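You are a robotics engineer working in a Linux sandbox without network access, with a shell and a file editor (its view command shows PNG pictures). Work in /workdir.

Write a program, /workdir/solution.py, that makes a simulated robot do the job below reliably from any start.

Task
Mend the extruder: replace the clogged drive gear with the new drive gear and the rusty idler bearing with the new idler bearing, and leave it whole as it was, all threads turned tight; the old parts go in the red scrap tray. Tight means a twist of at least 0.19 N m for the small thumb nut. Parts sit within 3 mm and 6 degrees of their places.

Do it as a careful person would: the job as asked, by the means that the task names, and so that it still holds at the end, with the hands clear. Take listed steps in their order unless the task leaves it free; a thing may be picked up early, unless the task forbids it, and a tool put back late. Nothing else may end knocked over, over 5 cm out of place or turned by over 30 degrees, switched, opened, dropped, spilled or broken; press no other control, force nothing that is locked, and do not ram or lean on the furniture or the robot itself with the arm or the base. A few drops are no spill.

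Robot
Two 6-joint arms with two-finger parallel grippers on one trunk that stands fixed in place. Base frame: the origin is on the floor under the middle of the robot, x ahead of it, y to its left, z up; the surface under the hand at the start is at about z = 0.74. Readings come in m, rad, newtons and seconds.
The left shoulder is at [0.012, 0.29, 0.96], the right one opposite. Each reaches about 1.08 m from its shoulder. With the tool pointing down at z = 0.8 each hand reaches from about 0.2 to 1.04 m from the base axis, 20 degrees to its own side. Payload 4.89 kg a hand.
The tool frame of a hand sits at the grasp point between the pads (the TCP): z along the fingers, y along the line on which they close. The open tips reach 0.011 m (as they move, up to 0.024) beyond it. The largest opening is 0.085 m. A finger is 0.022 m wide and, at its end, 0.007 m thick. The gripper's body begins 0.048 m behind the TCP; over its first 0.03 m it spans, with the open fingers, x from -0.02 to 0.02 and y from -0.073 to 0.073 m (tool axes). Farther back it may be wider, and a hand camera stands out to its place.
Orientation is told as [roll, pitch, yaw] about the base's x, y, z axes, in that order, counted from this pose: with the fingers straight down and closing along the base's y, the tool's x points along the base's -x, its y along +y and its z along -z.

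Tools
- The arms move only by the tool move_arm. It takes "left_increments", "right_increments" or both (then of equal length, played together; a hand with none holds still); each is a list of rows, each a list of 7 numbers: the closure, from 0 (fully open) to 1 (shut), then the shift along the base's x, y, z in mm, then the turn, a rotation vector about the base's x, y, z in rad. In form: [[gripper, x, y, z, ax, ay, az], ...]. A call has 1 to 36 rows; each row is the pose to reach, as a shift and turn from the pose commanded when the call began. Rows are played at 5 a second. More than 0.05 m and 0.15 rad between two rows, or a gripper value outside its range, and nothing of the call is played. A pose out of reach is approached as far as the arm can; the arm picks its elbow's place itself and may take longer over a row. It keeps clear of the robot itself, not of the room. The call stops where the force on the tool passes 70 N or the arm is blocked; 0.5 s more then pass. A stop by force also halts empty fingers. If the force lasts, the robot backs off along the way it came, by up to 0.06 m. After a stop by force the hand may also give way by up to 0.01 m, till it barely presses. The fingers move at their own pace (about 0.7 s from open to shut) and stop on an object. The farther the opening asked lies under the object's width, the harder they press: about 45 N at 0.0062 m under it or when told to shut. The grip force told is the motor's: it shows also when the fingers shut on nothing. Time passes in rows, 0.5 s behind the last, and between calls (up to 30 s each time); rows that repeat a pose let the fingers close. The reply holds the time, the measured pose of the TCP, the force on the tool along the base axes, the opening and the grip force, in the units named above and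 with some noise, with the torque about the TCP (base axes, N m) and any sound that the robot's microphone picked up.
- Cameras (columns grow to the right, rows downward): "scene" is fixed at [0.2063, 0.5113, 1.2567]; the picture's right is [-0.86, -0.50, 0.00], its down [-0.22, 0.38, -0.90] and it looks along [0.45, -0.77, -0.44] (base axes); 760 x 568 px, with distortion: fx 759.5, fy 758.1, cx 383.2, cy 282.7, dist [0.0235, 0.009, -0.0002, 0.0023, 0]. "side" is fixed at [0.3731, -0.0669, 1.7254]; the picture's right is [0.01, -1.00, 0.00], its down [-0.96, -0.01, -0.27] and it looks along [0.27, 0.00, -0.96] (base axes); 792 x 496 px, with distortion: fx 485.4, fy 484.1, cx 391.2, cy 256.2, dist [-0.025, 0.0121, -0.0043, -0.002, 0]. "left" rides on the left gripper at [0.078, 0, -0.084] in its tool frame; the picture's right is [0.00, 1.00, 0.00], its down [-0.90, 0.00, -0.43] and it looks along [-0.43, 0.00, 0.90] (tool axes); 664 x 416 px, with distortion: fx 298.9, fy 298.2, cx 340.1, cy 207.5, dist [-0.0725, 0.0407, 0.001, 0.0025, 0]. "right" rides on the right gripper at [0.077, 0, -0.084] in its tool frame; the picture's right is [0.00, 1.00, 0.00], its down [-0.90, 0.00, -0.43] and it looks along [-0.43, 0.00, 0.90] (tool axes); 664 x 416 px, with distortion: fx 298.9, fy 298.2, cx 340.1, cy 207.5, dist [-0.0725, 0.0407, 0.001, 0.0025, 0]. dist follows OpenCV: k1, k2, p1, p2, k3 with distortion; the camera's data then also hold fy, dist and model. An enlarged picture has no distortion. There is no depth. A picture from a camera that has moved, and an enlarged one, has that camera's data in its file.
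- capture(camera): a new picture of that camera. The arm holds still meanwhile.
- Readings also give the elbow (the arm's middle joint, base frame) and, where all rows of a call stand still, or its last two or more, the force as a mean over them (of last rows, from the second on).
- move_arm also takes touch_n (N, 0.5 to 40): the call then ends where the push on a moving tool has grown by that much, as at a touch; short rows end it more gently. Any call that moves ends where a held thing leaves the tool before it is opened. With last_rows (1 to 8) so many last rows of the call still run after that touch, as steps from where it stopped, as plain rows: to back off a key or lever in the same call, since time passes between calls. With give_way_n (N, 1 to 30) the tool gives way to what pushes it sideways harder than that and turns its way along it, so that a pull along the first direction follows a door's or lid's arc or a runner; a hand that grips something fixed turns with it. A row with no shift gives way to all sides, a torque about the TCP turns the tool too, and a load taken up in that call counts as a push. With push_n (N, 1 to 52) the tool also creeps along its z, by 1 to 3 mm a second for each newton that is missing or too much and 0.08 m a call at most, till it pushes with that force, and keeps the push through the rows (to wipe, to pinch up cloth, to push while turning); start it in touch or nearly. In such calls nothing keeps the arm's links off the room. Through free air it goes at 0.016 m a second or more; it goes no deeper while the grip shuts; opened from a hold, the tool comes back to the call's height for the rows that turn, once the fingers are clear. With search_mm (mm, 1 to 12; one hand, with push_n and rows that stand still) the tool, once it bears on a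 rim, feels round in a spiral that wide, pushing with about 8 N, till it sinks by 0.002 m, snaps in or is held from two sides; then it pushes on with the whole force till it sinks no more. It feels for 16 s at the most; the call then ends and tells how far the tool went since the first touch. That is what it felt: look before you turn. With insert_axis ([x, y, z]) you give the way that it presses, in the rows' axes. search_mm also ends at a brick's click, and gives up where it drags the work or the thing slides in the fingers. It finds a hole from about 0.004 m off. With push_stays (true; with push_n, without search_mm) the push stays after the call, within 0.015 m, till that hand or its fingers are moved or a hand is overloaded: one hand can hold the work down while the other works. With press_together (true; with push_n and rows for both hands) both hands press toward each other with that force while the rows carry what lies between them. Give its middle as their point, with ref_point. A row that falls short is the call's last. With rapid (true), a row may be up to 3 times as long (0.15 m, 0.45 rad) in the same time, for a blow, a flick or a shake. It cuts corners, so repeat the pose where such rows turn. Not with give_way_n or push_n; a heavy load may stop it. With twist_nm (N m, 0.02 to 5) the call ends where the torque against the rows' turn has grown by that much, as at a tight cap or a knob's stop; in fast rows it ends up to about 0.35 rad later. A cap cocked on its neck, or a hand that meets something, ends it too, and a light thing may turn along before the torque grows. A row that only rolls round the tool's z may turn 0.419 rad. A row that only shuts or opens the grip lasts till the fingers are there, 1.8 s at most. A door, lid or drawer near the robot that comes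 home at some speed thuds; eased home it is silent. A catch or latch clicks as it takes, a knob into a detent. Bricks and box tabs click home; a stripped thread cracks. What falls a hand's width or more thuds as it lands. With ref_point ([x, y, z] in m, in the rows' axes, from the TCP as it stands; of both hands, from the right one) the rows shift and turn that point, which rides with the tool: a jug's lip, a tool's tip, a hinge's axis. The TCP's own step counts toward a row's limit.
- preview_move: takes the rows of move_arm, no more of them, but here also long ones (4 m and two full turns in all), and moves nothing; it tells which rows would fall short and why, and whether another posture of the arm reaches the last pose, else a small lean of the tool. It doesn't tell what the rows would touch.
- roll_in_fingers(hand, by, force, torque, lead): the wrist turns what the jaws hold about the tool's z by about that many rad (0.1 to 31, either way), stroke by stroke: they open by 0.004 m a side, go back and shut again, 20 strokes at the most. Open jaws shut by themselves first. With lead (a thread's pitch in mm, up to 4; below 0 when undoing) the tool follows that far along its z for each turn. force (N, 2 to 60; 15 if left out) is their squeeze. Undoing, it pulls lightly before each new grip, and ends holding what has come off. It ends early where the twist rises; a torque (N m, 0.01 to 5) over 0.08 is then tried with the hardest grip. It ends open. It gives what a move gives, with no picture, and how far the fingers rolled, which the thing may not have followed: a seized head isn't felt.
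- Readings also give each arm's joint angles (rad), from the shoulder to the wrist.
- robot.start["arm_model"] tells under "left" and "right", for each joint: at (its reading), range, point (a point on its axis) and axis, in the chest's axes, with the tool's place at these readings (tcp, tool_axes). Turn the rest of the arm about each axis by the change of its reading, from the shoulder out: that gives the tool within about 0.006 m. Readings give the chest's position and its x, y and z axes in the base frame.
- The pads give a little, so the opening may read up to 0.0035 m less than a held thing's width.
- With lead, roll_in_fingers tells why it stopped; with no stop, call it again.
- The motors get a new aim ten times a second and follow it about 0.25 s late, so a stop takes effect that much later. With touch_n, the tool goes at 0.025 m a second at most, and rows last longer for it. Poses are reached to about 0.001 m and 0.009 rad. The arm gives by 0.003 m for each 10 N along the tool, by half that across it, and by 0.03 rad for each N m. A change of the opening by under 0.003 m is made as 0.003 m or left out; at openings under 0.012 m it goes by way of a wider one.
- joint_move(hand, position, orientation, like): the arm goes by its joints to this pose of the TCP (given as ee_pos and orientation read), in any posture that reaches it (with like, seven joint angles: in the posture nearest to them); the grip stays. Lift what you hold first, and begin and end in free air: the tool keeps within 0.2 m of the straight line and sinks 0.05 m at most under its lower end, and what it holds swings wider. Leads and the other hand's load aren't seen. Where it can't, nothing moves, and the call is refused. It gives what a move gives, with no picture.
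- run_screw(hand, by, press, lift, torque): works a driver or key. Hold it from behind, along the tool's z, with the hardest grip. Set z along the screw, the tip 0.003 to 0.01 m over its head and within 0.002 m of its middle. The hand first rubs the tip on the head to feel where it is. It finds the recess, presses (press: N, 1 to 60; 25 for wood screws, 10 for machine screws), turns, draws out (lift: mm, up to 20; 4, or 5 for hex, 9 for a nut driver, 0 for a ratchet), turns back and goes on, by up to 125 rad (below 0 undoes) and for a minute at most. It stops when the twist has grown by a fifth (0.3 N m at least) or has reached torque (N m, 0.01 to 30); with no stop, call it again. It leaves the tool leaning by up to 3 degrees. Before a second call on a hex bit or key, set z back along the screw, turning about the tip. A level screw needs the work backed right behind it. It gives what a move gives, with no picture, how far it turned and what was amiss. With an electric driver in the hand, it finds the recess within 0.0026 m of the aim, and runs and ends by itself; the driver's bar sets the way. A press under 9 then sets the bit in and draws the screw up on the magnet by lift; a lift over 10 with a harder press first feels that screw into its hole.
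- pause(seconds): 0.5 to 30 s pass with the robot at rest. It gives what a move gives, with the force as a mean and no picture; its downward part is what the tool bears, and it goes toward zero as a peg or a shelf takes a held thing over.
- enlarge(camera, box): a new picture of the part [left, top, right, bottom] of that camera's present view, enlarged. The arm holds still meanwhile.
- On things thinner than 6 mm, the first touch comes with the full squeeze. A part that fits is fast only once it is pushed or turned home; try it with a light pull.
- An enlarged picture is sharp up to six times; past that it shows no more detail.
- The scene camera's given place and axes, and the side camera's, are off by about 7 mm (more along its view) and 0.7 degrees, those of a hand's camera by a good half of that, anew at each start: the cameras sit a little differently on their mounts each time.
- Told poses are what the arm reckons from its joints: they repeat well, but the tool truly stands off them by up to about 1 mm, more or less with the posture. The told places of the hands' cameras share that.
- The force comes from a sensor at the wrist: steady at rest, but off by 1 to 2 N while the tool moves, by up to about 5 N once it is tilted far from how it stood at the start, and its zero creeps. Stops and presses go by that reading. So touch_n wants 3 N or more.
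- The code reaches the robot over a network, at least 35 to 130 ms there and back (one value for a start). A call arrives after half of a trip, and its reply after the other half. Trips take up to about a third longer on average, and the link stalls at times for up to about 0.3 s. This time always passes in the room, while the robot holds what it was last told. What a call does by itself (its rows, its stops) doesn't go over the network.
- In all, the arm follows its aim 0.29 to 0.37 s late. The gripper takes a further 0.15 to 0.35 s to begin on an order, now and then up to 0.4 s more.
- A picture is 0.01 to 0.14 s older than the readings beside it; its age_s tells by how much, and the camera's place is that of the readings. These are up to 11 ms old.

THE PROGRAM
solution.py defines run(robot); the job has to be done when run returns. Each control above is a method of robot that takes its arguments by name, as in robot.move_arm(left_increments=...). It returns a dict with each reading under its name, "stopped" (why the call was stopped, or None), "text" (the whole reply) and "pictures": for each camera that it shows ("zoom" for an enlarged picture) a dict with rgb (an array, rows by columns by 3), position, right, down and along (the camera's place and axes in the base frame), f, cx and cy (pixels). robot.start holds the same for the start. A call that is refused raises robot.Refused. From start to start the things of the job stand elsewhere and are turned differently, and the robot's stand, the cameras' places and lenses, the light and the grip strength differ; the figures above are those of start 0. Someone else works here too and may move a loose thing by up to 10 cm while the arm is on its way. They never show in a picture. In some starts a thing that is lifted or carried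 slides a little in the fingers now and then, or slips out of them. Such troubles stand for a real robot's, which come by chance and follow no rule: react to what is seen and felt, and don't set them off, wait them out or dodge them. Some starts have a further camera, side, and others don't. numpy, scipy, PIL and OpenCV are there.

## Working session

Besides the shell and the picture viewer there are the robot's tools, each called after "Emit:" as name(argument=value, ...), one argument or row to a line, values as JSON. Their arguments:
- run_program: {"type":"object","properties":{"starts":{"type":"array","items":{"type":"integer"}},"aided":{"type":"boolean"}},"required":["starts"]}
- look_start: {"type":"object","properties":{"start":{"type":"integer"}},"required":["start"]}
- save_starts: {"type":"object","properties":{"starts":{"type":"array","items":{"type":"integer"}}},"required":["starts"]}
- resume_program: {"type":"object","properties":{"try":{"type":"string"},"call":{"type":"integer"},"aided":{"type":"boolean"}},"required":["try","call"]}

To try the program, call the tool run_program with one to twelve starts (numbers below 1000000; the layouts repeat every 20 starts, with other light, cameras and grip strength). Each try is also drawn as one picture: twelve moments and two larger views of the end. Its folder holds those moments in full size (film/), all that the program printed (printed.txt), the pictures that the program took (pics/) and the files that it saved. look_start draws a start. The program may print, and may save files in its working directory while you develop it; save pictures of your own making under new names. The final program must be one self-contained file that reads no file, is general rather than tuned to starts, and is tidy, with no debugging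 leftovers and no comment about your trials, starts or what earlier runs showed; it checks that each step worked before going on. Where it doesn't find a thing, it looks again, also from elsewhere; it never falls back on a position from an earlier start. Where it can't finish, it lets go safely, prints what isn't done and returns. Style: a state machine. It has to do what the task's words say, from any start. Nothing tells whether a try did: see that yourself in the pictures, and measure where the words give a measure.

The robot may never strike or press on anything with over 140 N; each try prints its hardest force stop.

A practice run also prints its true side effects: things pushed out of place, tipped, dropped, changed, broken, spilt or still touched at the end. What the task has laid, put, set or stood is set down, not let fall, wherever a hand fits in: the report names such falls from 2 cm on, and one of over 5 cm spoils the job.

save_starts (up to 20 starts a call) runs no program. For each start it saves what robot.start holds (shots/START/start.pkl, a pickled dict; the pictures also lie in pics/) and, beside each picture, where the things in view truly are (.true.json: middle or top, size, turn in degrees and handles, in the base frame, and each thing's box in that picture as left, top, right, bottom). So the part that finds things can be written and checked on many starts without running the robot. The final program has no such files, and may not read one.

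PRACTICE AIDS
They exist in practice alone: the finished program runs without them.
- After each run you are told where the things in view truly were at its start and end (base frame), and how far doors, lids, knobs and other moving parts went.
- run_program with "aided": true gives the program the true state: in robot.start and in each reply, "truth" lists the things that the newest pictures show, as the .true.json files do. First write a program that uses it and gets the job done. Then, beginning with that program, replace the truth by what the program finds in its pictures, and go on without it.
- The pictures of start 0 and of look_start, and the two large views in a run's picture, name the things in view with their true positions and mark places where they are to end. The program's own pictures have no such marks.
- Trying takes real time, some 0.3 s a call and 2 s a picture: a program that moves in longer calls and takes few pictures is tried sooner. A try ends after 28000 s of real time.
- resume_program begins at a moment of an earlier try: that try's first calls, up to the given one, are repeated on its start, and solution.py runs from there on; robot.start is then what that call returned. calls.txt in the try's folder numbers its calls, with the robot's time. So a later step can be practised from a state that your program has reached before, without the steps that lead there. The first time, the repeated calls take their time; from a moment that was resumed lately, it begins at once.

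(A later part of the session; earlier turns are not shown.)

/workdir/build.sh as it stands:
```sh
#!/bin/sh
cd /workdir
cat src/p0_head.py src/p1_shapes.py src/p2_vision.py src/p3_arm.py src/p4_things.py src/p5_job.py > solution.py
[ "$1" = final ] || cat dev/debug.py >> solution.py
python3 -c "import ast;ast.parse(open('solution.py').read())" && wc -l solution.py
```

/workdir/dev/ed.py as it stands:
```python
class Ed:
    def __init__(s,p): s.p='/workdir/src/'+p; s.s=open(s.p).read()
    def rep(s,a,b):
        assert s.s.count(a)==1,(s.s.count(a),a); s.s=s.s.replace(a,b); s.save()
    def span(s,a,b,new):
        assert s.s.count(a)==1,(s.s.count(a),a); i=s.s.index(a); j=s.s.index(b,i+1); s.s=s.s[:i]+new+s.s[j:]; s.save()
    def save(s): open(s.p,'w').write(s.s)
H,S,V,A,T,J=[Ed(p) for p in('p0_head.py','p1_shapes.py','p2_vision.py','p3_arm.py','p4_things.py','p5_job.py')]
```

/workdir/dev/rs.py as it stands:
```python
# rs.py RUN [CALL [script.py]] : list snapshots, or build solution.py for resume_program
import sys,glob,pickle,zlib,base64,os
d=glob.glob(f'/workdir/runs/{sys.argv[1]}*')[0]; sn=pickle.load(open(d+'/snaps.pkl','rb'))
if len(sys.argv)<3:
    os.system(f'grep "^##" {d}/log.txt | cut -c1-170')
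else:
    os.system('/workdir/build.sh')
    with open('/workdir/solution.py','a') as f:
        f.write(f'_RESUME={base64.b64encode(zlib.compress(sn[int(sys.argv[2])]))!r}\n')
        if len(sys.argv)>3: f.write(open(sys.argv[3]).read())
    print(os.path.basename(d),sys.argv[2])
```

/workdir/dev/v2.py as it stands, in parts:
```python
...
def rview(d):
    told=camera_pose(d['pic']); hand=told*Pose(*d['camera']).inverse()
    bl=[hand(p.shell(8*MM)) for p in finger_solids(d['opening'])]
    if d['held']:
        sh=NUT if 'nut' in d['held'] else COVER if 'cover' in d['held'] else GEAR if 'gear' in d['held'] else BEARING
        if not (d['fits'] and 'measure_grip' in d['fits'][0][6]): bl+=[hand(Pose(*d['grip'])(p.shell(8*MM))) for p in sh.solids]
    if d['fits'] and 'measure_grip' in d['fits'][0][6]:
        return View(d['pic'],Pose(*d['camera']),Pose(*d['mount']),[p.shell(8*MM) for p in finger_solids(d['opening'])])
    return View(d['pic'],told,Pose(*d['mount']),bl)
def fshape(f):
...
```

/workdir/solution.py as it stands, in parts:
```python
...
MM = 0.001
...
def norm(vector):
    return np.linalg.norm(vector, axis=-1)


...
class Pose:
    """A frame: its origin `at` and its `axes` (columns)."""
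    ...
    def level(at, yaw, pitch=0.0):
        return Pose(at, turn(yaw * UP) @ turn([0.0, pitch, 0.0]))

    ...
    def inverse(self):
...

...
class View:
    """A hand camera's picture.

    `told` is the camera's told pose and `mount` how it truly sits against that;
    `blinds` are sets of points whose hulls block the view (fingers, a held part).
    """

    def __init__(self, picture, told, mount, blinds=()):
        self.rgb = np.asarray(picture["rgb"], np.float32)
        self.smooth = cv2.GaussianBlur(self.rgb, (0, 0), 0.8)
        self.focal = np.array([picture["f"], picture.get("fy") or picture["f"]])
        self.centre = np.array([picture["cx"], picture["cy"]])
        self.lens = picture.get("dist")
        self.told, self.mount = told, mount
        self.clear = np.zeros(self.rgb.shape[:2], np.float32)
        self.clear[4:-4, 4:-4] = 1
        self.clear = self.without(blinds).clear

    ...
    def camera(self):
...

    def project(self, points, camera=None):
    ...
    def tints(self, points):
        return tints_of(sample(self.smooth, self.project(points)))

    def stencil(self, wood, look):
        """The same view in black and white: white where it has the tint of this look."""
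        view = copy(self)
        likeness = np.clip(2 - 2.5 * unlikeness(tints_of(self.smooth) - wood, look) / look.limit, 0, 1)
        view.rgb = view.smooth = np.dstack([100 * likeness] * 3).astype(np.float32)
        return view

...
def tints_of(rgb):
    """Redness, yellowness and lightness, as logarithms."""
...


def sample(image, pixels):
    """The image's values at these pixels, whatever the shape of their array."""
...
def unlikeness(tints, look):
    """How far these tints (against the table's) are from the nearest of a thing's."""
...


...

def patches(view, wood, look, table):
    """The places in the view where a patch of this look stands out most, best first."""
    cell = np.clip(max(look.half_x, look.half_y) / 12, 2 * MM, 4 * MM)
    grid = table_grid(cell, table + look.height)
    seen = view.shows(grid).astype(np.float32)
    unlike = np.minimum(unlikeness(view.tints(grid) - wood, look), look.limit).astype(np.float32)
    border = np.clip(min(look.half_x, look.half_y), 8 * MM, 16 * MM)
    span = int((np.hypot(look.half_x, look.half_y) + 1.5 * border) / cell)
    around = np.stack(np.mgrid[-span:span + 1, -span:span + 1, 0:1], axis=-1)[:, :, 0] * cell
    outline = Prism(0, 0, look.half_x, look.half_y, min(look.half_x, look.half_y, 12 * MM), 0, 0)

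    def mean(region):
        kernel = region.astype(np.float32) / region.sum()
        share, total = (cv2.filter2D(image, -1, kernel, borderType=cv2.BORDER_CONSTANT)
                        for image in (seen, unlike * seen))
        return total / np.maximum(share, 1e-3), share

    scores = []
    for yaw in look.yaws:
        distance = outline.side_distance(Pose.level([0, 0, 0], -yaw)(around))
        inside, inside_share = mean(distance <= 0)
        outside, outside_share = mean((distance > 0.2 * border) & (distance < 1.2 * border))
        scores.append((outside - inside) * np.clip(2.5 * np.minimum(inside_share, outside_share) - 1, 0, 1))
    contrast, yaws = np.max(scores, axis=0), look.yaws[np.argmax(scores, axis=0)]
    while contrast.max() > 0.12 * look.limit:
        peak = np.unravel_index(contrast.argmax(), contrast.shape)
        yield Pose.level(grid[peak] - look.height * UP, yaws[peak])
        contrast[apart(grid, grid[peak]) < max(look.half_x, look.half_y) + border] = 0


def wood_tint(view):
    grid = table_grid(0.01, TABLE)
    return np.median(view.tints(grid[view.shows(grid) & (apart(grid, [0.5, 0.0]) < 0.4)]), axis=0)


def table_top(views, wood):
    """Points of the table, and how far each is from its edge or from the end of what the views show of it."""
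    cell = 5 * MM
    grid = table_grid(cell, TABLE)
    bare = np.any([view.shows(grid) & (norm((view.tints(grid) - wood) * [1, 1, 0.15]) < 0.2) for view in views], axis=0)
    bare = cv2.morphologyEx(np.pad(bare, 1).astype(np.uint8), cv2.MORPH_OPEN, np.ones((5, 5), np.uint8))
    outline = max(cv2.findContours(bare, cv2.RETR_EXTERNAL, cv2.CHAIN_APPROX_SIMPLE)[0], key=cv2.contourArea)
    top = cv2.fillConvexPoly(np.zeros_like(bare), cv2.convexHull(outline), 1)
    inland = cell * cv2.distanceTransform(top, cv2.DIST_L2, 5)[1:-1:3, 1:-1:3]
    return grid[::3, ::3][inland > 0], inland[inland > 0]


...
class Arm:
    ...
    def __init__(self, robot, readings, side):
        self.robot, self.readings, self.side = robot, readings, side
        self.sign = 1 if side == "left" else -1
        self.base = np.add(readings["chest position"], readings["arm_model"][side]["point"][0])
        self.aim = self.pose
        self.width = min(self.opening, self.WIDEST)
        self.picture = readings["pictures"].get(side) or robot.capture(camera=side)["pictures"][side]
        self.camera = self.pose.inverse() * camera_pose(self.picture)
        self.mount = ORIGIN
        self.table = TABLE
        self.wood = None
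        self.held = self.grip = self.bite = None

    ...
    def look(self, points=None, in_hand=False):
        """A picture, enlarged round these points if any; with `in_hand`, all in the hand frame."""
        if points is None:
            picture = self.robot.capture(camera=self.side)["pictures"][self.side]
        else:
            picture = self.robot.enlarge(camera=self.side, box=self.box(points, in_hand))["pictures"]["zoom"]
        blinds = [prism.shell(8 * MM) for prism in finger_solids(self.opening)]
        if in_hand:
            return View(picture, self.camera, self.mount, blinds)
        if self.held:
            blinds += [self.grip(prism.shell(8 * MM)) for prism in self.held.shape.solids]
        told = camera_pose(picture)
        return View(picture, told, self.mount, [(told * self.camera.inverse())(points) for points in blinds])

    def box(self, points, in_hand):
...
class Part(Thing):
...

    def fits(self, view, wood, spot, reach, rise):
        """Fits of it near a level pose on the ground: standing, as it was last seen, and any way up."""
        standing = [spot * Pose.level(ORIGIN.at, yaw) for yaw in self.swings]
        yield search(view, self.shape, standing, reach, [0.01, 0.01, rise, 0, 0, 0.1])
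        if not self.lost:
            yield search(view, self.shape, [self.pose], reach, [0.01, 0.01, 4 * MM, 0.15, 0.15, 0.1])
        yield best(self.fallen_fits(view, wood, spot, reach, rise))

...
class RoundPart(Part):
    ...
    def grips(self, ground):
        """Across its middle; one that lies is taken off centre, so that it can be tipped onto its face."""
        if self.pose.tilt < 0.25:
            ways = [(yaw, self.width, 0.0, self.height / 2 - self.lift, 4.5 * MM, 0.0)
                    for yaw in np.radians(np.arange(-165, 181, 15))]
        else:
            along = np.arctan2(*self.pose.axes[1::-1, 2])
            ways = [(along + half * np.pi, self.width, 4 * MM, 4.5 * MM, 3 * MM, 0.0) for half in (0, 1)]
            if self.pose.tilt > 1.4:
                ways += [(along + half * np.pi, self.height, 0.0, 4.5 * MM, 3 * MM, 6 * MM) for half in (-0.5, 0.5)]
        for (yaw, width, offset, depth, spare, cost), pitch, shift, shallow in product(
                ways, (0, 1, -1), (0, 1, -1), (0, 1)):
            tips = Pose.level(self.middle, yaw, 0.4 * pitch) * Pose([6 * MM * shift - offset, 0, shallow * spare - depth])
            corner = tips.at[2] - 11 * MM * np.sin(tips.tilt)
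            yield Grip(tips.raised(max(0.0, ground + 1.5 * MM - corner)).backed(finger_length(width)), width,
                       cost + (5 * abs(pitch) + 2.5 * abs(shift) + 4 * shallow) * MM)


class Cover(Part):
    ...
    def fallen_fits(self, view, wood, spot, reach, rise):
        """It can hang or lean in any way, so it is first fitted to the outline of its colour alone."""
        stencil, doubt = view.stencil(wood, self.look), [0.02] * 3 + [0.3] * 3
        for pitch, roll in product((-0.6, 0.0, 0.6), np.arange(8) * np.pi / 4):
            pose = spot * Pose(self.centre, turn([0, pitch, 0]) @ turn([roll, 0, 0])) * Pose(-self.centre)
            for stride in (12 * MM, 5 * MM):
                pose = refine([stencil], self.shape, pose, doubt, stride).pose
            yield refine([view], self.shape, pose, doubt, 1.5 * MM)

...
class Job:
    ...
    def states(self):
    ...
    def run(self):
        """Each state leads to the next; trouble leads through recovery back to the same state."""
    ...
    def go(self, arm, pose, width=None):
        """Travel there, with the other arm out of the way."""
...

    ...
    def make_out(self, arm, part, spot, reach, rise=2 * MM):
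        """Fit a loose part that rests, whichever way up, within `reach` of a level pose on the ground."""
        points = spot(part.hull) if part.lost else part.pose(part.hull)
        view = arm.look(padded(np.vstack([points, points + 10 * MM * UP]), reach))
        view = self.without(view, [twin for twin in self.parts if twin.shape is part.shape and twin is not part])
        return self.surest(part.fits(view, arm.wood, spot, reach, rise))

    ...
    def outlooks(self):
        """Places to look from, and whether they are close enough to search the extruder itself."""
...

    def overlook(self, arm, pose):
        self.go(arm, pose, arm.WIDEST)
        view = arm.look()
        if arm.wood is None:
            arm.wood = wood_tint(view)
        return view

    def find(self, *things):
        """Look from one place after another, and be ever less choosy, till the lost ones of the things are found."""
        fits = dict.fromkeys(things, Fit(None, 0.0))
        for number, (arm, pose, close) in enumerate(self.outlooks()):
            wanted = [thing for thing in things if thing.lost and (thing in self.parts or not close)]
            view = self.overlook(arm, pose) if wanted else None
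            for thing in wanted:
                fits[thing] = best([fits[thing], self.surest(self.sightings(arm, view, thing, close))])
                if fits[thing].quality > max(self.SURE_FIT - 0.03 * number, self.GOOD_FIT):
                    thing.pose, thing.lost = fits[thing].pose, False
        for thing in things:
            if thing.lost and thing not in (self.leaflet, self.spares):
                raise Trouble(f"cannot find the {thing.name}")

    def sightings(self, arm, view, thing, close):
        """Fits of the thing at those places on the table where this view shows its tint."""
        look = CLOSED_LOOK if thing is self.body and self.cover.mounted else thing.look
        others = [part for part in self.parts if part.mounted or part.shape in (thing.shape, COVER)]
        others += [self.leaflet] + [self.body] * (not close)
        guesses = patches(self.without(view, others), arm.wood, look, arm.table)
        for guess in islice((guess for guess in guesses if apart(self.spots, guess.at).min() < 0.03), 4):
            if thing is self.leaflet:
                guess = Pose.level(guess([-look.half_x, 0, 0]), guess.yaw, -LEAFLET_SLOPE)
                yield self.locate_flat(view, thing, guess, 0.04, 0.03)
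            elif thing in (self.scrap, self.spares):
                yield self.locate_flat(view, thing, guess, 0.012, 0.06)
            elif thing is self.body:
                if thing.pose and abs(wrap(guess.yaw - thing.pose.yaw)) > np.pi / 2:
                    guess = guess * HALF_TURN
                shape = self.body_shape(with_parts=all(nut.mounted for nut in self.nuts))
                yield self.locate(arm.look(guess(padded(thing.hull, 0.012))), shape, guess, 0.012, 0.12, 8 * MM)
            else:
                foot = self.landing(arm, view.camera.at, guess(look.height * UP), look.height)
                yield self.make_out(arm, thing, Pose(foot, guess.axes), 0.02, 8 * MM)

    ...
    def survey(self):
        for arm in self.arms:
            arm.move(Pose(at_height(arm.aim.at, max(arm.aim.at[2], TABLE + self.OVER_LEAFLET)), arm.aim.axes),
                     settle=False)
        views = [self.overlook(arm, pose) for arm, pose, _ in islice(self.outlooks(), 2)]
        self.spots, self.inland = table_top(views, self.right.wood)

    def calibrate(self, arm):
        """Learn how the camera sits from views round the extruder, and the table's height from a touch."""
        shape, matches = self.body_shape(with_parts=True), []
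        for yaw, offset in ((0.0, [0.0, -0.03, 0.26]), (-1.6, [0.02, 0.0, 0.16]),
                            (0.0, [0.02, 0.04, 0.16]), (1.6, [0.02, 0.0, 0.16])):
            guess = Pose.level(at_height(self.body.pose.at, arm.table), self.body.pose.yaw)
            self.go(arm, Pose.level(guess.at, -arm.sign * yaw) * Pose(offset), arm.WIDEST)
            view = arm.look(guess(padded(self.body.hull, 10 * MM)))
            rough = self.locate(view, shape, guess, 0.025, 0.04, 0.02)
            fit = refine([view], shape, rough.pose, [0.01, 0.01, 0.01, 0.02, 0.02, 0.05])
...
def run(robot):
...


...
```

```bash
cd /workdir; python3 - <<'EOF'
exec(open('/workdir/dev/ed.py').read())
V.rep('''    `blinds` are sets of points whose hulls block the view (fingers, a held part).
''','''    `blinds` are sets of points whose hulls block the view (fingers, a held part);
    `wood` is the tint that the table has for this camera, against which all tints are taken.
''')
V.rep("def __init__(self, picture, told, mount, blinds=()):","def __init__(self, picture, told, mount, blinds=(), wood=0.0):")
V.rep("self.told, self.mount = told, mount","self.told, self.mount, self.wood = told, mount, wood")
V.rep("return tints_of(sample(self.smooth, self.project(points)))","return tints_of(sample(self.smooth, self.project(points))) - self.wood")
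V.rep("def stencil(self, wood, look):","def stencil(self, look):")
V.rep("tints_of(self.smooth) - wood,","tints_of(self.smooth) - self.wood,")
V.rep("def patches(view, wood, look, table):","def patches(view, look, table):")
V.rep("unlikeness(view.tints(grid) - wood, look)","unlikeness(view.tints(grid), look)")
V.rep("    return np.median(view.tints(","    return view.wood + np.median(view.tints(")
V.rep("def table_top(views, wood):","def table_top(views):")
V.rep("norm((view.tints(grid) - wood) * [1, 1, 0.15])","norm(view.tints(grid) * [1, 1, 0.15])")
A.rep("        self.wood = None\n","        self.wood = 0.0\n")
A.rep('''        return View(picture, told, self.mount, [(told * self.camera.inverse())(points) for points in blinds])
''','''        hand = told * self.camera.inverse()
        return View(picture, told, self.mount, [hand(points) for points in blinds], self.wood)
''')
T.s=T.s.replace("view, wood, spot","view, spot").replace("view.stencil(wood, self.look)","view.stencil(self.look)"); T.save()
J.rep("part.fits(view, arm.wood, spot","part.fits(view, spot")
J.rep("others), arm.wood, look","others), look")
J.span("    def overlook(self","    def find(",'''    def overlook(self, arm, pose):
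        self.go(arm, pose, arm.WIDEST)
        return arm.look()

''')
J.span("        views = [self.overlook(arm, pose) for","\n    def calibrate",'''        views = []
        for arm, pose, _ in reversed(list(islice(self.outlooks(), 3))):
            views.append(self.overlook(arm, pose))
            arm.wood = views[-1].wood = wood_tint(views[-1])
        self.spots, self.inland = table_top(views)
''')
T.rep('''            tips = Pose.level(self.middle, yaw, 0.4 * pitch) * Pose([6 * MM * shift - offset, 0, shallow * spare - depth])
''','''            tips = Pose.level(self.middle, yaw, 0.4 * pitch)
            tips = tips * Pose([6 * MM * shift - offset, 0, shallow * spare - depth])
''')
EOF
sed -i "s/return View(d\['pic'\],told,Pose(\*d\['mount'\]),bl)/return View(d['pic'],told,Pose(*d['mount']),bl,0. if d.get('wood') is None else d['wood'])/" dev/v2.py
./build.sh; python3 dev/names.py | grep -v "unused local"; python3 dev/rs.py 025_start209 | head -12; python3 dev/rs.py 025_start209 112; cat > dev/stop.py <<'EOF'
def _script(j):
    n=j.state+_STEPS; st=j.states()[:n]; j.states=lambda:st; j.run()
EOF
echo "_STEPS=1" >> solution.py; cat dev/stop.py >> solution.py; tail -3 runs/025_start209/calls.txt | cut -c1-200;  sed -n 110,114p runs/025_start209/calls.txt | cut -c1-100
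```

```text
1771 solution.py
unused globals set()
unused attrs set()
unknown attrs {'corner', '_replace', 'half_x', 'y', 'high', 'low', 'half_y', 'x'}
long []
## [7] 9.1 done: look over the table
## [12] 10.9 done: find everything
## [25] 42.1 done: calibrate the left camera
## [38] 68.9 done: calibrate the right camera
## [69] 157.2 done: take the first thumb nut off
## [100] 249.1 done: take the second thumb nut off
## [110] DROP cover [540.0, -63.0, 895.0]
## [112] 273.5 trouble at 'take the cover off': the cover slipped out of the right hand
## [189] 425.4 trouble at 'take the cover off': cannot find the cover
## [265] 578.8 trouble at 'take the cover off': cannot find the cover
## [341] 737.9 trouble at 'take the cover off': cannot find the cover
## [418] 893.2 trouble at 'take the cover off': cannot find the cover
1771 solution.py
025_start209 112
643 1336.5 s enlarge
644 1338.1 s enlarge
645 1341.7 s move_arm
110 269.4 s move_arm
111 272.0 s move_arm
112 273.5 s move_arm
113 274.9 s move_arm
114 277.4 s move_arm
```

Emit:
resume_program(
  try="025_start209",
  call=112,
  aided=true,
)

```text
start 209: the program ran to its end; ended at 328 s after 28 calls; force stops 0; side effects: none; picture: runs/026_start209/film.png
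truly, at the start (base frame, m): extruder body middle [0.634, 0.015, 0.787], turned -140.0 degrees; new drive gear middle [0.626, 0.23, 0.751], turned -22.0 degrees; new idler bearing middle [0.463, 0.048, 0.745], turned -83.0 degrees; extruder cover middle [0.634, 0.015, 0.807], turned -140.0 degrees; small thumb nut middle [0.662, 0.039, 0.826], turned -140.0 degrees; small thumb nut middle [0.606, -0.009, 0.826], turned -140.0 degrees; clogged drive gear middle [0.642, 0.022, 0.801], turned -140.0 degrees; rusty idler bearing middle [0.625, 0.008, 0.801], turned -140.0 degrees; red scrap tray top [0.66, -0.27, 0.744], turned -99.0 degrees; scrap tray middle [0.66, -0.27, 0.752], turned -99.0 degrees; extruder spares tray middle [0.688, 0.247, 0.744], turned -77.0 degrees; leaflet middle [0.931, 0.0, 0.873], turned -97.0 degrees
truly, at the end (base frame, m): extruder body middle [0.634, 0.014, 0.787], turned -139.0 degrees; new drive gear middle [0.626, 0.23, 0.751], turned -22.0 degrees; new idler bearing middle [0.463, 0.048, 0.745], turned -83.0 degrees; extruder cover middle [0.423, -0.155, 0.753], turned -128.0 degrees; small thumb nut middle [0.56, -0.127, 0.746], turned 86.0 degrees; small thumb nut middle [0.501, -0.052, 0.746], turned 83.0 degrees; clogged drive gear middle [0.643, 0.021, 0.801], turned -139.0 degrees; rusty idler bearing middle [0.626, 0.007, 0.801], turned -139.0 degrees; red scrap tray top [0.66, -0.27, 0.744], turned -99.0 degrees; scrap tray middle [0.66, -0.27, 0.752], turned -99.0 degrees; extruder spares tray middle [0.688, 0.247, 0.744], turned -77.0 degrees
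real 460 cpu 15 pics 8
```

```bash
cd /workdir; ls runs | tail -3; python3 dev/lg.py 026_start209 112 145 160
```

```text
025_start209
025_start210
026_start209
[113] pic #-1 full
[114] pic #-1 full
[115] 275.1 r set_fingers<let_go<withdraw 1  p [501.2,-93.7,895.1] o [0.716] F [0.2,-0.3,-0.1] Tz 0.0 w 39.9 0.0  
[116] 277.6 r move<travel<go 9  p [570.3,-39.8,1159.3] o [-0.003,-0.052,-0.004] F [-0.6,-0.5,-0.0] Tz 0.0 w 85.1 0.0  
[117] pic #0 full
[118] 280.6 r move<travel<go 5  p [600.5,-40.0,1159.9] o [-0.004,0.3,-0.003] F [-1.5,0.5,1.0] Tz 0.03 w 85.1 0.2  
[119] pic #1 full
[120] pic #2 fallen_fits<fits<surest COVER q 0.35 [595.79,-24.76,755.26] rpy [-95.0,-71.1,146.4]
[121] 288.6 r move<travel<go 7  p [608.1,-0.0,950.2] o [0.461] F [0.6,-0.1,-0.5] Tz 0.01 w 85.1 0.0  
[122] pic #3 full
[123] pic #4 fallen_fits<fits<surest COVER q 0.74 [610.06,-3.44,785.42] rpy [-0.5,-42.7,52.0]
[124] 297.8 r move<travel<go 11  p [579.5,-40.5,879.0] o [-0.011,-0.744,0.906] F [1.3,-0.2,-0.8] Tz 0.17 w 52.1 0.0  
[125] pic #5 fits<surest<make_out COVER q 0.7 [610.4,-2.75,785.19] rpy [-0.2,-42.6,52.0]
[126] 300.8 r move<pick<recover 9  p [593.5,-24.4,855.4] o [0.0,-0.747,0.908] F [1.1,-0.8,-0.5] Tz 0.18 w 44.1 0.0  
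[127] pic #6 fits<surest<make_out COVER q 0.75 [610.5,-2.78,785.0] rpy [-0.1,-42.7,51.9]
[128] 304.1 r feel<close_on<pick 11  p [606.9,-7.9,832.9] o [0.0,-0.747,0.908] F [1.2,-0.5,-0.7] Tz 0.16 w 44.1 0.1  
[129] 306.1 r set_fingers<close_on<pick 1  p [606.8,-7.9,833.0] o [0.0,-0.747,0.908] F [1.2,-0.5,-0.4] Tz 0.17 w 31.9 38.7  
[130] 308.9 r move<pick<recover 10  p [607.1,-8.0,878.1] o [0.0,-0.747,0.908] F [1.1,-0.2,-1.3] Tz 0.12 w 31.9 38.5  
[131] 312.6 r move<travel<go 15  p [442.0,-132.8,824.1] o [0.908] F [0.4,-0.2,-0.2] Tz 0.01 w 31.9 39.0  
[132] pic #7 measure_grip<set_down<park_part COVER q 0.7 [-26.89,-0.64,-38.99] rpy [0.9,1.1,0.6]
[133] 313.7 r move<set_down<park_part 1  p [440.7,-133.4,799.8] o [0.908] F [-0.1,-0.4,0.0] Tz 0.0 w 31.9 38.6  
[134] 317.1 r feel<set_down<park_part 16  p [441.1,-133.3,778.8] e [0.6,0.7,9.3] o [0.907] F [0.2,-0.4,1.0] Tz 0.0 w 31.9 38.5 STOP13 touch
[135] 318.4 r set_fingers<let_go<set_down 1  p [440.3,-133.5,778.8] o [0.907] F [0.2,-0.3,0.2] Tz 0.01 w 39.9 0.0  
[136] 319.3 r move<set_down<park_part 1  p [440.7,-134.4,808.9] o [0.907] F [-0.4,-0.4,-0.5] Tz -0.02 w 39.9 0.0  
## [136] 319.3 done: take the second thumb nut off
[137] 320.5 r set_fingers<withdraw<free_hands 1  p [440.8,-134.4,809.0] o [0.907] F [0.0,-0.7,-0.7] Tz -0.01 w 47.9 0.0  
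[138] 323.6 r feel<withdraw<free_hands 12 {'touch_n': 7.0} p [439.6,-134.6,853.6] o [0.907] F [-0.2,0.1,-0.8] Tz -0.02 w 47.9 0.1  
[139] 324.5 r move<withdraw<free_hands 1  p [439.6,-134.6,853.7] o [0.907] F [-0.1,-0.1,-1.0] Tz -0.01 w 47.9 0.0  
[140] 327.5 r move<travel<rest 11  p [479.2,-460.2,1069.8] o [0.001] F [0.0,-0.5,0.4] Tz -0.01 w 47.9 0.0  
```

```bash
cd /workdir && ls && wc -l src/*.py && cat build.sh && ls runs | tail -20
```

```text
build.sh
dev
pics
runs
shots
solution.py
src
start0
  104 src/p0_head.py
  200 src/p1_shapes.py
  291 src/p2_vision.py
  187 src/p3_arm.py
  113 src/p4_things.py
  804 src/p5_job.py
 1699 total
#!/bin/sh
cd /workdir
cat src/p0_head.py src/p1_shapes.py src/p2_vision.py src/p3_arm.py src/p4_things.py src/p5_job.py > solution.py
[ "$1" = final ] || cat dev/debug.py >> solution.py
python3 -c "import ast;ast.parse(open('solution.py').read())" && wc -l solution.py
022_start112
022_start113
022_start114
022_start115
022_start116
022_start117
023_start117
024_start200
024_start201
024_start202
024_start203
024_start204
024_start205
025_start201
025_start206
025_start207
025_start208
025_start209
025_start210
026_start209
```

```bash
cd /workdir && cat src/p0_head.py src/p1_shapes.py
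```

```text
"""Mend the extruder: swap its drive gear and its idler bearing for the new ones.

Everything is found with the hand cameras, by fitting outline models to the
edges in their pictures.  A state machine (class Job) takes the extruder apart,
swaps the parts and puts it together again, and checks each step as it goes.
Lengths are in metres, angles in radians, forces in newtons.
"""
from collections import namedtuple
from copy import copy
from itertools import islice, product

import cv2
import numpy as np
from scipy.spatial.transform import Rotation

MM = 0.001
UP = np.array([0.0, 0.0, 1.0])
TABLE = 0.74


# --------------------------------------------------------------------------
# Poses
# --------------------------------------------------------------------------

def turn(vector):
    return Rotation.from_rotvec(vector).as_matrix()


def turn_vector(matrix):
    return Rotation.from_matrix(matrix).as_rotvec()


def wrap(angle, period=2 * np.pi):
    return (angle + period / 2) % period - period / 2


def heading(angle):
    return np.array([np.cos(angle), np.sin(angle), 0.0])


def norm(vector):
    return np.linalg.norm(vector, axis=-1)


def apart(a, b):
    """Distance between two points as seen from above."""
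    return norm(np.asarray(a)[..., :2] - np.asarray(b)[..., :2])


def at_height(point, z):
    return np.r_[point[:2], z]


def padded(points, margin):
    return np.vstack([points + margin * heading(angle) for angle in np.arange(4) * np.pi / 2])


class Pose:
    """A frame: its origin `at` and its `axes` (columns)."""

    def __init__(self, at, axes=np.eye(3)):
        self.at = np.array(at, float)
        self.axes = axes

    @staticmethod
    def level(at, yaw, pitch=0.0):
        return Pose(at, turn(yaw * UP) @ turn([0.0, pitch, 0.0]))

    @property
    def yaw(self):
        return np.arctan2(-self.axes[0, 1], self.axes[1, 1])

    @property
    def tilt(self):
        return np.arccos(np.clip(self.axes[2, 2], -1.0, 1.0))

    def __call__(self, points):
        return np.asarray(points, float) @ self.axes.T + self.at

    def __mul__(self, other):
        return Pose(self(other.at), self.axes @ other.axes)

    def inverse(self):
        return Pose(-self.axes.T @ self.at, self.axes.T)

    def nudged(self, step):
        """Shifted by step[:3] and turned about its origin by step[3:]."""
        return Pose(self.at + step[:3], turn(step[3:]) @ self.axes)

    def raised(self, rise):
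        return Pose(self.at + rise * UP, self.axes)

    def backed(self, distance):
        """Shifted along its own z."""
        return self * Pose(distance * UP)

    def angle_to(self, other):
        return norm(turn_vector(other.axes @ self.axes.T))


ORIGIN = Pose([0, 0, 0])
HALF_TURN = Pose.level(ORIGIN.at, np.pi)


# --------------------------------------------------------------------------
# Shapes.  Each thing is a set of upright prisms, in a frame at its foot.
# --------------------------------------------------------------------------

LOBE = 2 * np.pi / 10


class Prism(namedtuple("Prism", "x y half_x half_y corner low high")):
    """An upright prism on a rectangle with rounded corners."""

    def side_distance(self, points):
        dx = np.abs(points[..., 0] - self.x) - self.half_x + self.corner
        dy = np.abs(points[..., 1] - self.y) - self.half_y + self.corner
        outside = np.hypot(np.maximum(dx, 0), np.maximum(dy, 0))
        return outside + np.minimum(np.maximum(dx, dy), 0) - self.corner

    def distance(self, points):
        side = self.side_distance(points)
        rise = np.maximum(self.low - points[..., 2], points[..., 2] - self.high)
        outside = np.hypot(np.maximum(side, 0), np.maximum(rise, 0))
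        return outside + np.minimum(np.maximum(side, rise), 0)

    def hides(self, points, eye, margin):
        """Which points it hides, or nearly hides, from an eye."""
        rays = (eye - points) / norm(eye - points)[:, None] + 1e-9
        box = np.array([[self.x - self.half_x - margin, self.y - self.half_y - margin, self.low],
                        [self.x + self.half_x + margin, self.y + self.half_y + margin, self.high]])
        crossings = (box[:, None] - points) / rays
        enter = np.maximum(crossings.min(axis=0).max(axis=1), 3 * MM)
        leave = crossings.max(axis=0).min(axis=1)
        within = points + rays * np.linspace(enter, leave, 6)[:, :, None]
        return (enter < leave) & (self.side_distance(within) < margin).any(axis=0)

    def outline(self, step):
        """Points round it, about `step` apart, and their outward normals."""
        points, normals = [], []
        core = np.array([self.half_x, self.half_y]) - self.corner
        corners = core * np.array([[1, 1], [-1, 1], [-1, -1], [1, -1], [1, 1]])
        arc = int(np.ceil(np.pi / 2 * self.corner / step))
        if not core.any():
            arc = max(arc, 6)
        for i in range(4):
            for angle in (i + (np.arange(arc) + 0.5) / max(arc, 1)) * np.pi / 2:
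                normals.append(heading(angle))
                points.append(corners[i] + self.corner * normals[-1][:2])
            count = int(round(norm(corners[i + 1] - corners[i]) / step))
            for share in (np.arange(count) + 0.5) / max(count, 1):
                normals.append(heading((i + 1) * np.pi / 2))
                points.append(corners[i] + share * (corners[i + 1] - corners[i])
                              + self.corner * normals[-1][:2])
        return np.array(points) + [self.x, self.y], np.array(normals)

    def shell(self, step):
        """Points round it at its bottom, middle and top."""
        rim = self.outline(step)[0] if self.corner else np.array(list(product(
            self.x + self.half_x * np.linspace(-1, 1, 2 + int(self.half_x / step)),
            self.y + self.half_y * np.linspace(-1, 1, 2 + int(self.half_y / step)))))
        return np.vstack([np.c_[rim, np.full(len(rim), z)] for z in np.linspace(self.low, self.high, 3)])

    def moved(self, shift):
        return self._replace(x=self.x + shift[0], y=self.y + shift[1],
                             low=self.low + shift[2], high=self.high + shift[2])


class Knob(Prism):
    """A round prism with ten lobes, as the thumb nuts have."""

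    def outline(self, step):
        def rim(angles):
            from_tip = np.degrees(np.abs(wrap(angles, LOBE)))
            depth = np.interp(from_tip, [4.5, 9, 13.5, 18], [0, 0.58, 1.08, 1.18]) * MM
            return (self.corner - depth)[:, None] * np.c_[np.cos(angles), np.sin(angles)]

        angles = np.arange(80) * LOBE / 8
        normals = np.cross(np.c_[rim(angles + 0.03) - rim(angles - 0.03), 0 * angles], UP)
        return rim(angles) + [self.x, self.y], normals / norm(normals)[:, None]


def block(x, y, half_x, half_y, corner, low, high):
    """A prism, from measures in millimetres."""
    return Prism(*(MM * np.array([x, y, half_x, half_y, corner, low, high], float)))


def rod(x, radius, low, high):
    return block(x, 0, radius, radius, radius, low, high)


def ring(x, radius, height):
    return rod(x, radius, height, height)


class Shape:
    """`edges` are the prisms whose outlines show; `solids` take up room."""

    def __init__(self, edges, solids, step=1.5 * MM):
        self.edges, self.solids, self.step = edges, solids, step
        outlines = [prism.outline(step) for prism in edges]
        counts = [len(points) for points, _ in outlines]
        self.owner = np.repeat(np.arange(len(edges)), counts)
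        self.points = np.vstack([points for points, _ in outlines])
        self.normals = np.vstack([normals for _, normals in outlines])
        self.lows = np.repeat([prism.low for prism in edges], counts)
        self.highs = np.repeat([prism.high for prism in edges], counts)

    def rims(self, eye):
        """Where a face that is turned to the eye meets one that is not: points, tangents and owners."""
        facing = np.sum(self.normals[:, :2] * (eye[:2] - self.points), axis=1) > 0
        for heights, shown in ((self.highs, eye[2] > self.highs), (self.lows, eye[2] < self.lows)):
            some = facing != shown
            yield np.c_[self.points[some], heights[some]], np.cross(UP, self.normals[some]), self.owner[some]

    def flanks(self, eye):
        """Where the rounded sides turn away from the eye, in the same form."""
        for number, prism in enumerate(self.edges):
            sight = np.array([prism.x, prism.y, prism.high]) - eye
            count = int((prism.high - prism.low) * norm(sight[:2]) / norm(sight) / self.step)
            if count and prism.corner and prism.side_distance(eye) > 0:
                rim = self.points[self.owner == number]
                bearings = np.angle((rim - eye[:2]) @ [1, 1j] / (sight[0] + 1j * sight[1]))
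                heights = prism.low + (np.arange(count) + 0.5) / count * (prism.high - prism.low)
                for point in rim[[bearings.argmin(), bearings.argmax()]]:
                    yield np.c_[np.tile(point, (count, 1)), heights], np.tile(UP, (count, 1)), np.full(count, number)

    def silhouette(self, eye):
        """The outline points that an eye sees, and their tangents."""
        points, tangents, owners = (np.concatenate(lists) for lists in zip(*self.rims(eye), *self.flanks(eye)))
        seen = np.ones(len(points), bool)
        for solid in self.solids:
            own = np.array([edge[:4] == solid[:4] and edge.low < edge.high for edge in self.edges])
            seen &= own[owners] | ~solid.hides(points, eye, 0.8 * MM)
        return points[seen], tangents[seen]


def both(make):
    return [make(-1), make(1)]


STUD_X, PEG_X = 37, 11
DECK_TOP, FITTING_TOP, PEG_TOP, COVER_TOP, STUD_TOP = 54 * MM, 65 * MM, 72 * MM, 80 * MM, 95 * MM
TRAY_FLOOR = 4 * MM

# The extruder's x runs from the drive gear's end to the idler bearing's end.
BASE = block(0, 0, 60, 50, 8.5, 0, 8)
DECK = block(0, 0, 46.6, 23.9, 6.3, 47.2, 52.7)
BODY_EDGES = ([block(0, 0, 60, 50, 8.5, 6.9, 6.9), DECK]
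              + both(lambda end: ring(end * STUD_X, 2, 95.3)))
PEG_EDGES = [ring(-PEG_X, 1.6, 72.3), ring(PEG_X, 2.9, 71.8)]
BODY_SOLIDS = ([BASE, block(0, 0, 36, 25, 2, 8, 48), DECK,
                rod(-PEG_X, 2.5, 54, 71.5), rod(PEG_X, 4, 54, 71)]
               + both(lambda end: rod(end * STUD_X, 3, 54, 94.5))
               + both(lambda side: block(0, side * 30, 4, 14, 0, 54, 65)))

COVER_PLATE = block(0, 0, 46.1, 16.1, 8.6, 21, 25.8)
COVER_LEGS = both(lambda end: rod(end * STUD_X, 6.5, 0, 21))
COVER = Shape([COVER_PLATE]
              + [ring(end * x, radius, height) for x, radius, height in
                 ((PEG_X, 6.9, 26), (STUD_X, 3.6, 26), (PEG_X, 6.9, 20.9), (STUD_X, 3.6, 0)) for end in (-1, 1)]
              + COVER_LEGS, [COVER_PLATE] + COVER_LEGS)
NUT_RIM = Knob(*rod(0, 12.75, 0.5, 11.7))
NUT = Shape([NUT_RIM, ring(0, 4.84, 12.3), ring(0, 3.2, 12.3)], [NUT_RIM], MM)
GEAR = Shape([rod(0, 9, 0, 14), ring(0, 9, 14), ring(0, 2.6, 14)], [rod(0, 9, 0, 14)], MM)
BEARING = Shape([rod(0, 11, 0.8, 8.9), ring(0, 9.55, 10.1), ring(0, 5.5, 10.1), ring(0, 4, 9.4)],
                [rod(0, 11, 0, 10)], MM)


def tray(half_x, half_y, wall, height):
    walls = (both(lambda side: block(side * (half_x - wall / 2), 0, wall / 2, half_y, 0, 0, height))
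             + both(lambda side: block(0, side * (half_y - wall / 2), half_x, wall / 2, 0, 0, height)))
    return Shape([block(0, 0, half_x, half_y, 0, 0, height)], walls, 5 * MM)


SCRAP_TRAY = tray(69.3, 54.3, 5.5, 24)
SPARES_TRAY = tray(100, 80, 5, 9)

# The leaflet leans back: its x runs up the sheet from the middle of its foot.
LEAFLET_SLOPE = np.radians(60)
LEAFLET = Shape([block(153, 0, 148, 210, 0, 0, 0)], [block(153, 0, 153, 210, 0, -150, 0)], 5 * MM)


def finger_length(opening):
    """How far the finger tips reach beyond the grasp point."""
    return np.interp(opening, [0.02, 0.03, 0.04, 0.06, 0.085],
                     [0.024, 0.0234, 0.0224, 0.0189, 0.0108])


def finger_solids(opening):
    """The fingers in the hand frame: z runs up them, y is the way they close."""
    gap, tip = opening / 2 / MM, -finger_length(opening) / MM
    return ([block(0, 0, 20, max(60, gap + 33), 0, tip + 60, 78)]
            + both(lambda side: block(0, side * (gap + 3.7), 11, 3.7, 0, tip, tip + 38))
            + both(lambda side: block(0, side * (gap + 10), 10, 4.5, 0, tip + 11, tip + 38))
            + both(lambda side: block(0, side * (gap + 17), 15, 15, 0, tip + 32, tip + 60)))


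def hand_points(opening):
    """Points all over the gripper, its camera and the wrist."""
    rest = [rod(0, 42, 78, 170), rod(0, 55, 170, 290), block(-85, 0, 25, 25, 0, 70, 125)]
    return np.vstack([prism.shell(8 * MM) for prism in finger_solids(opening) + rest])
```

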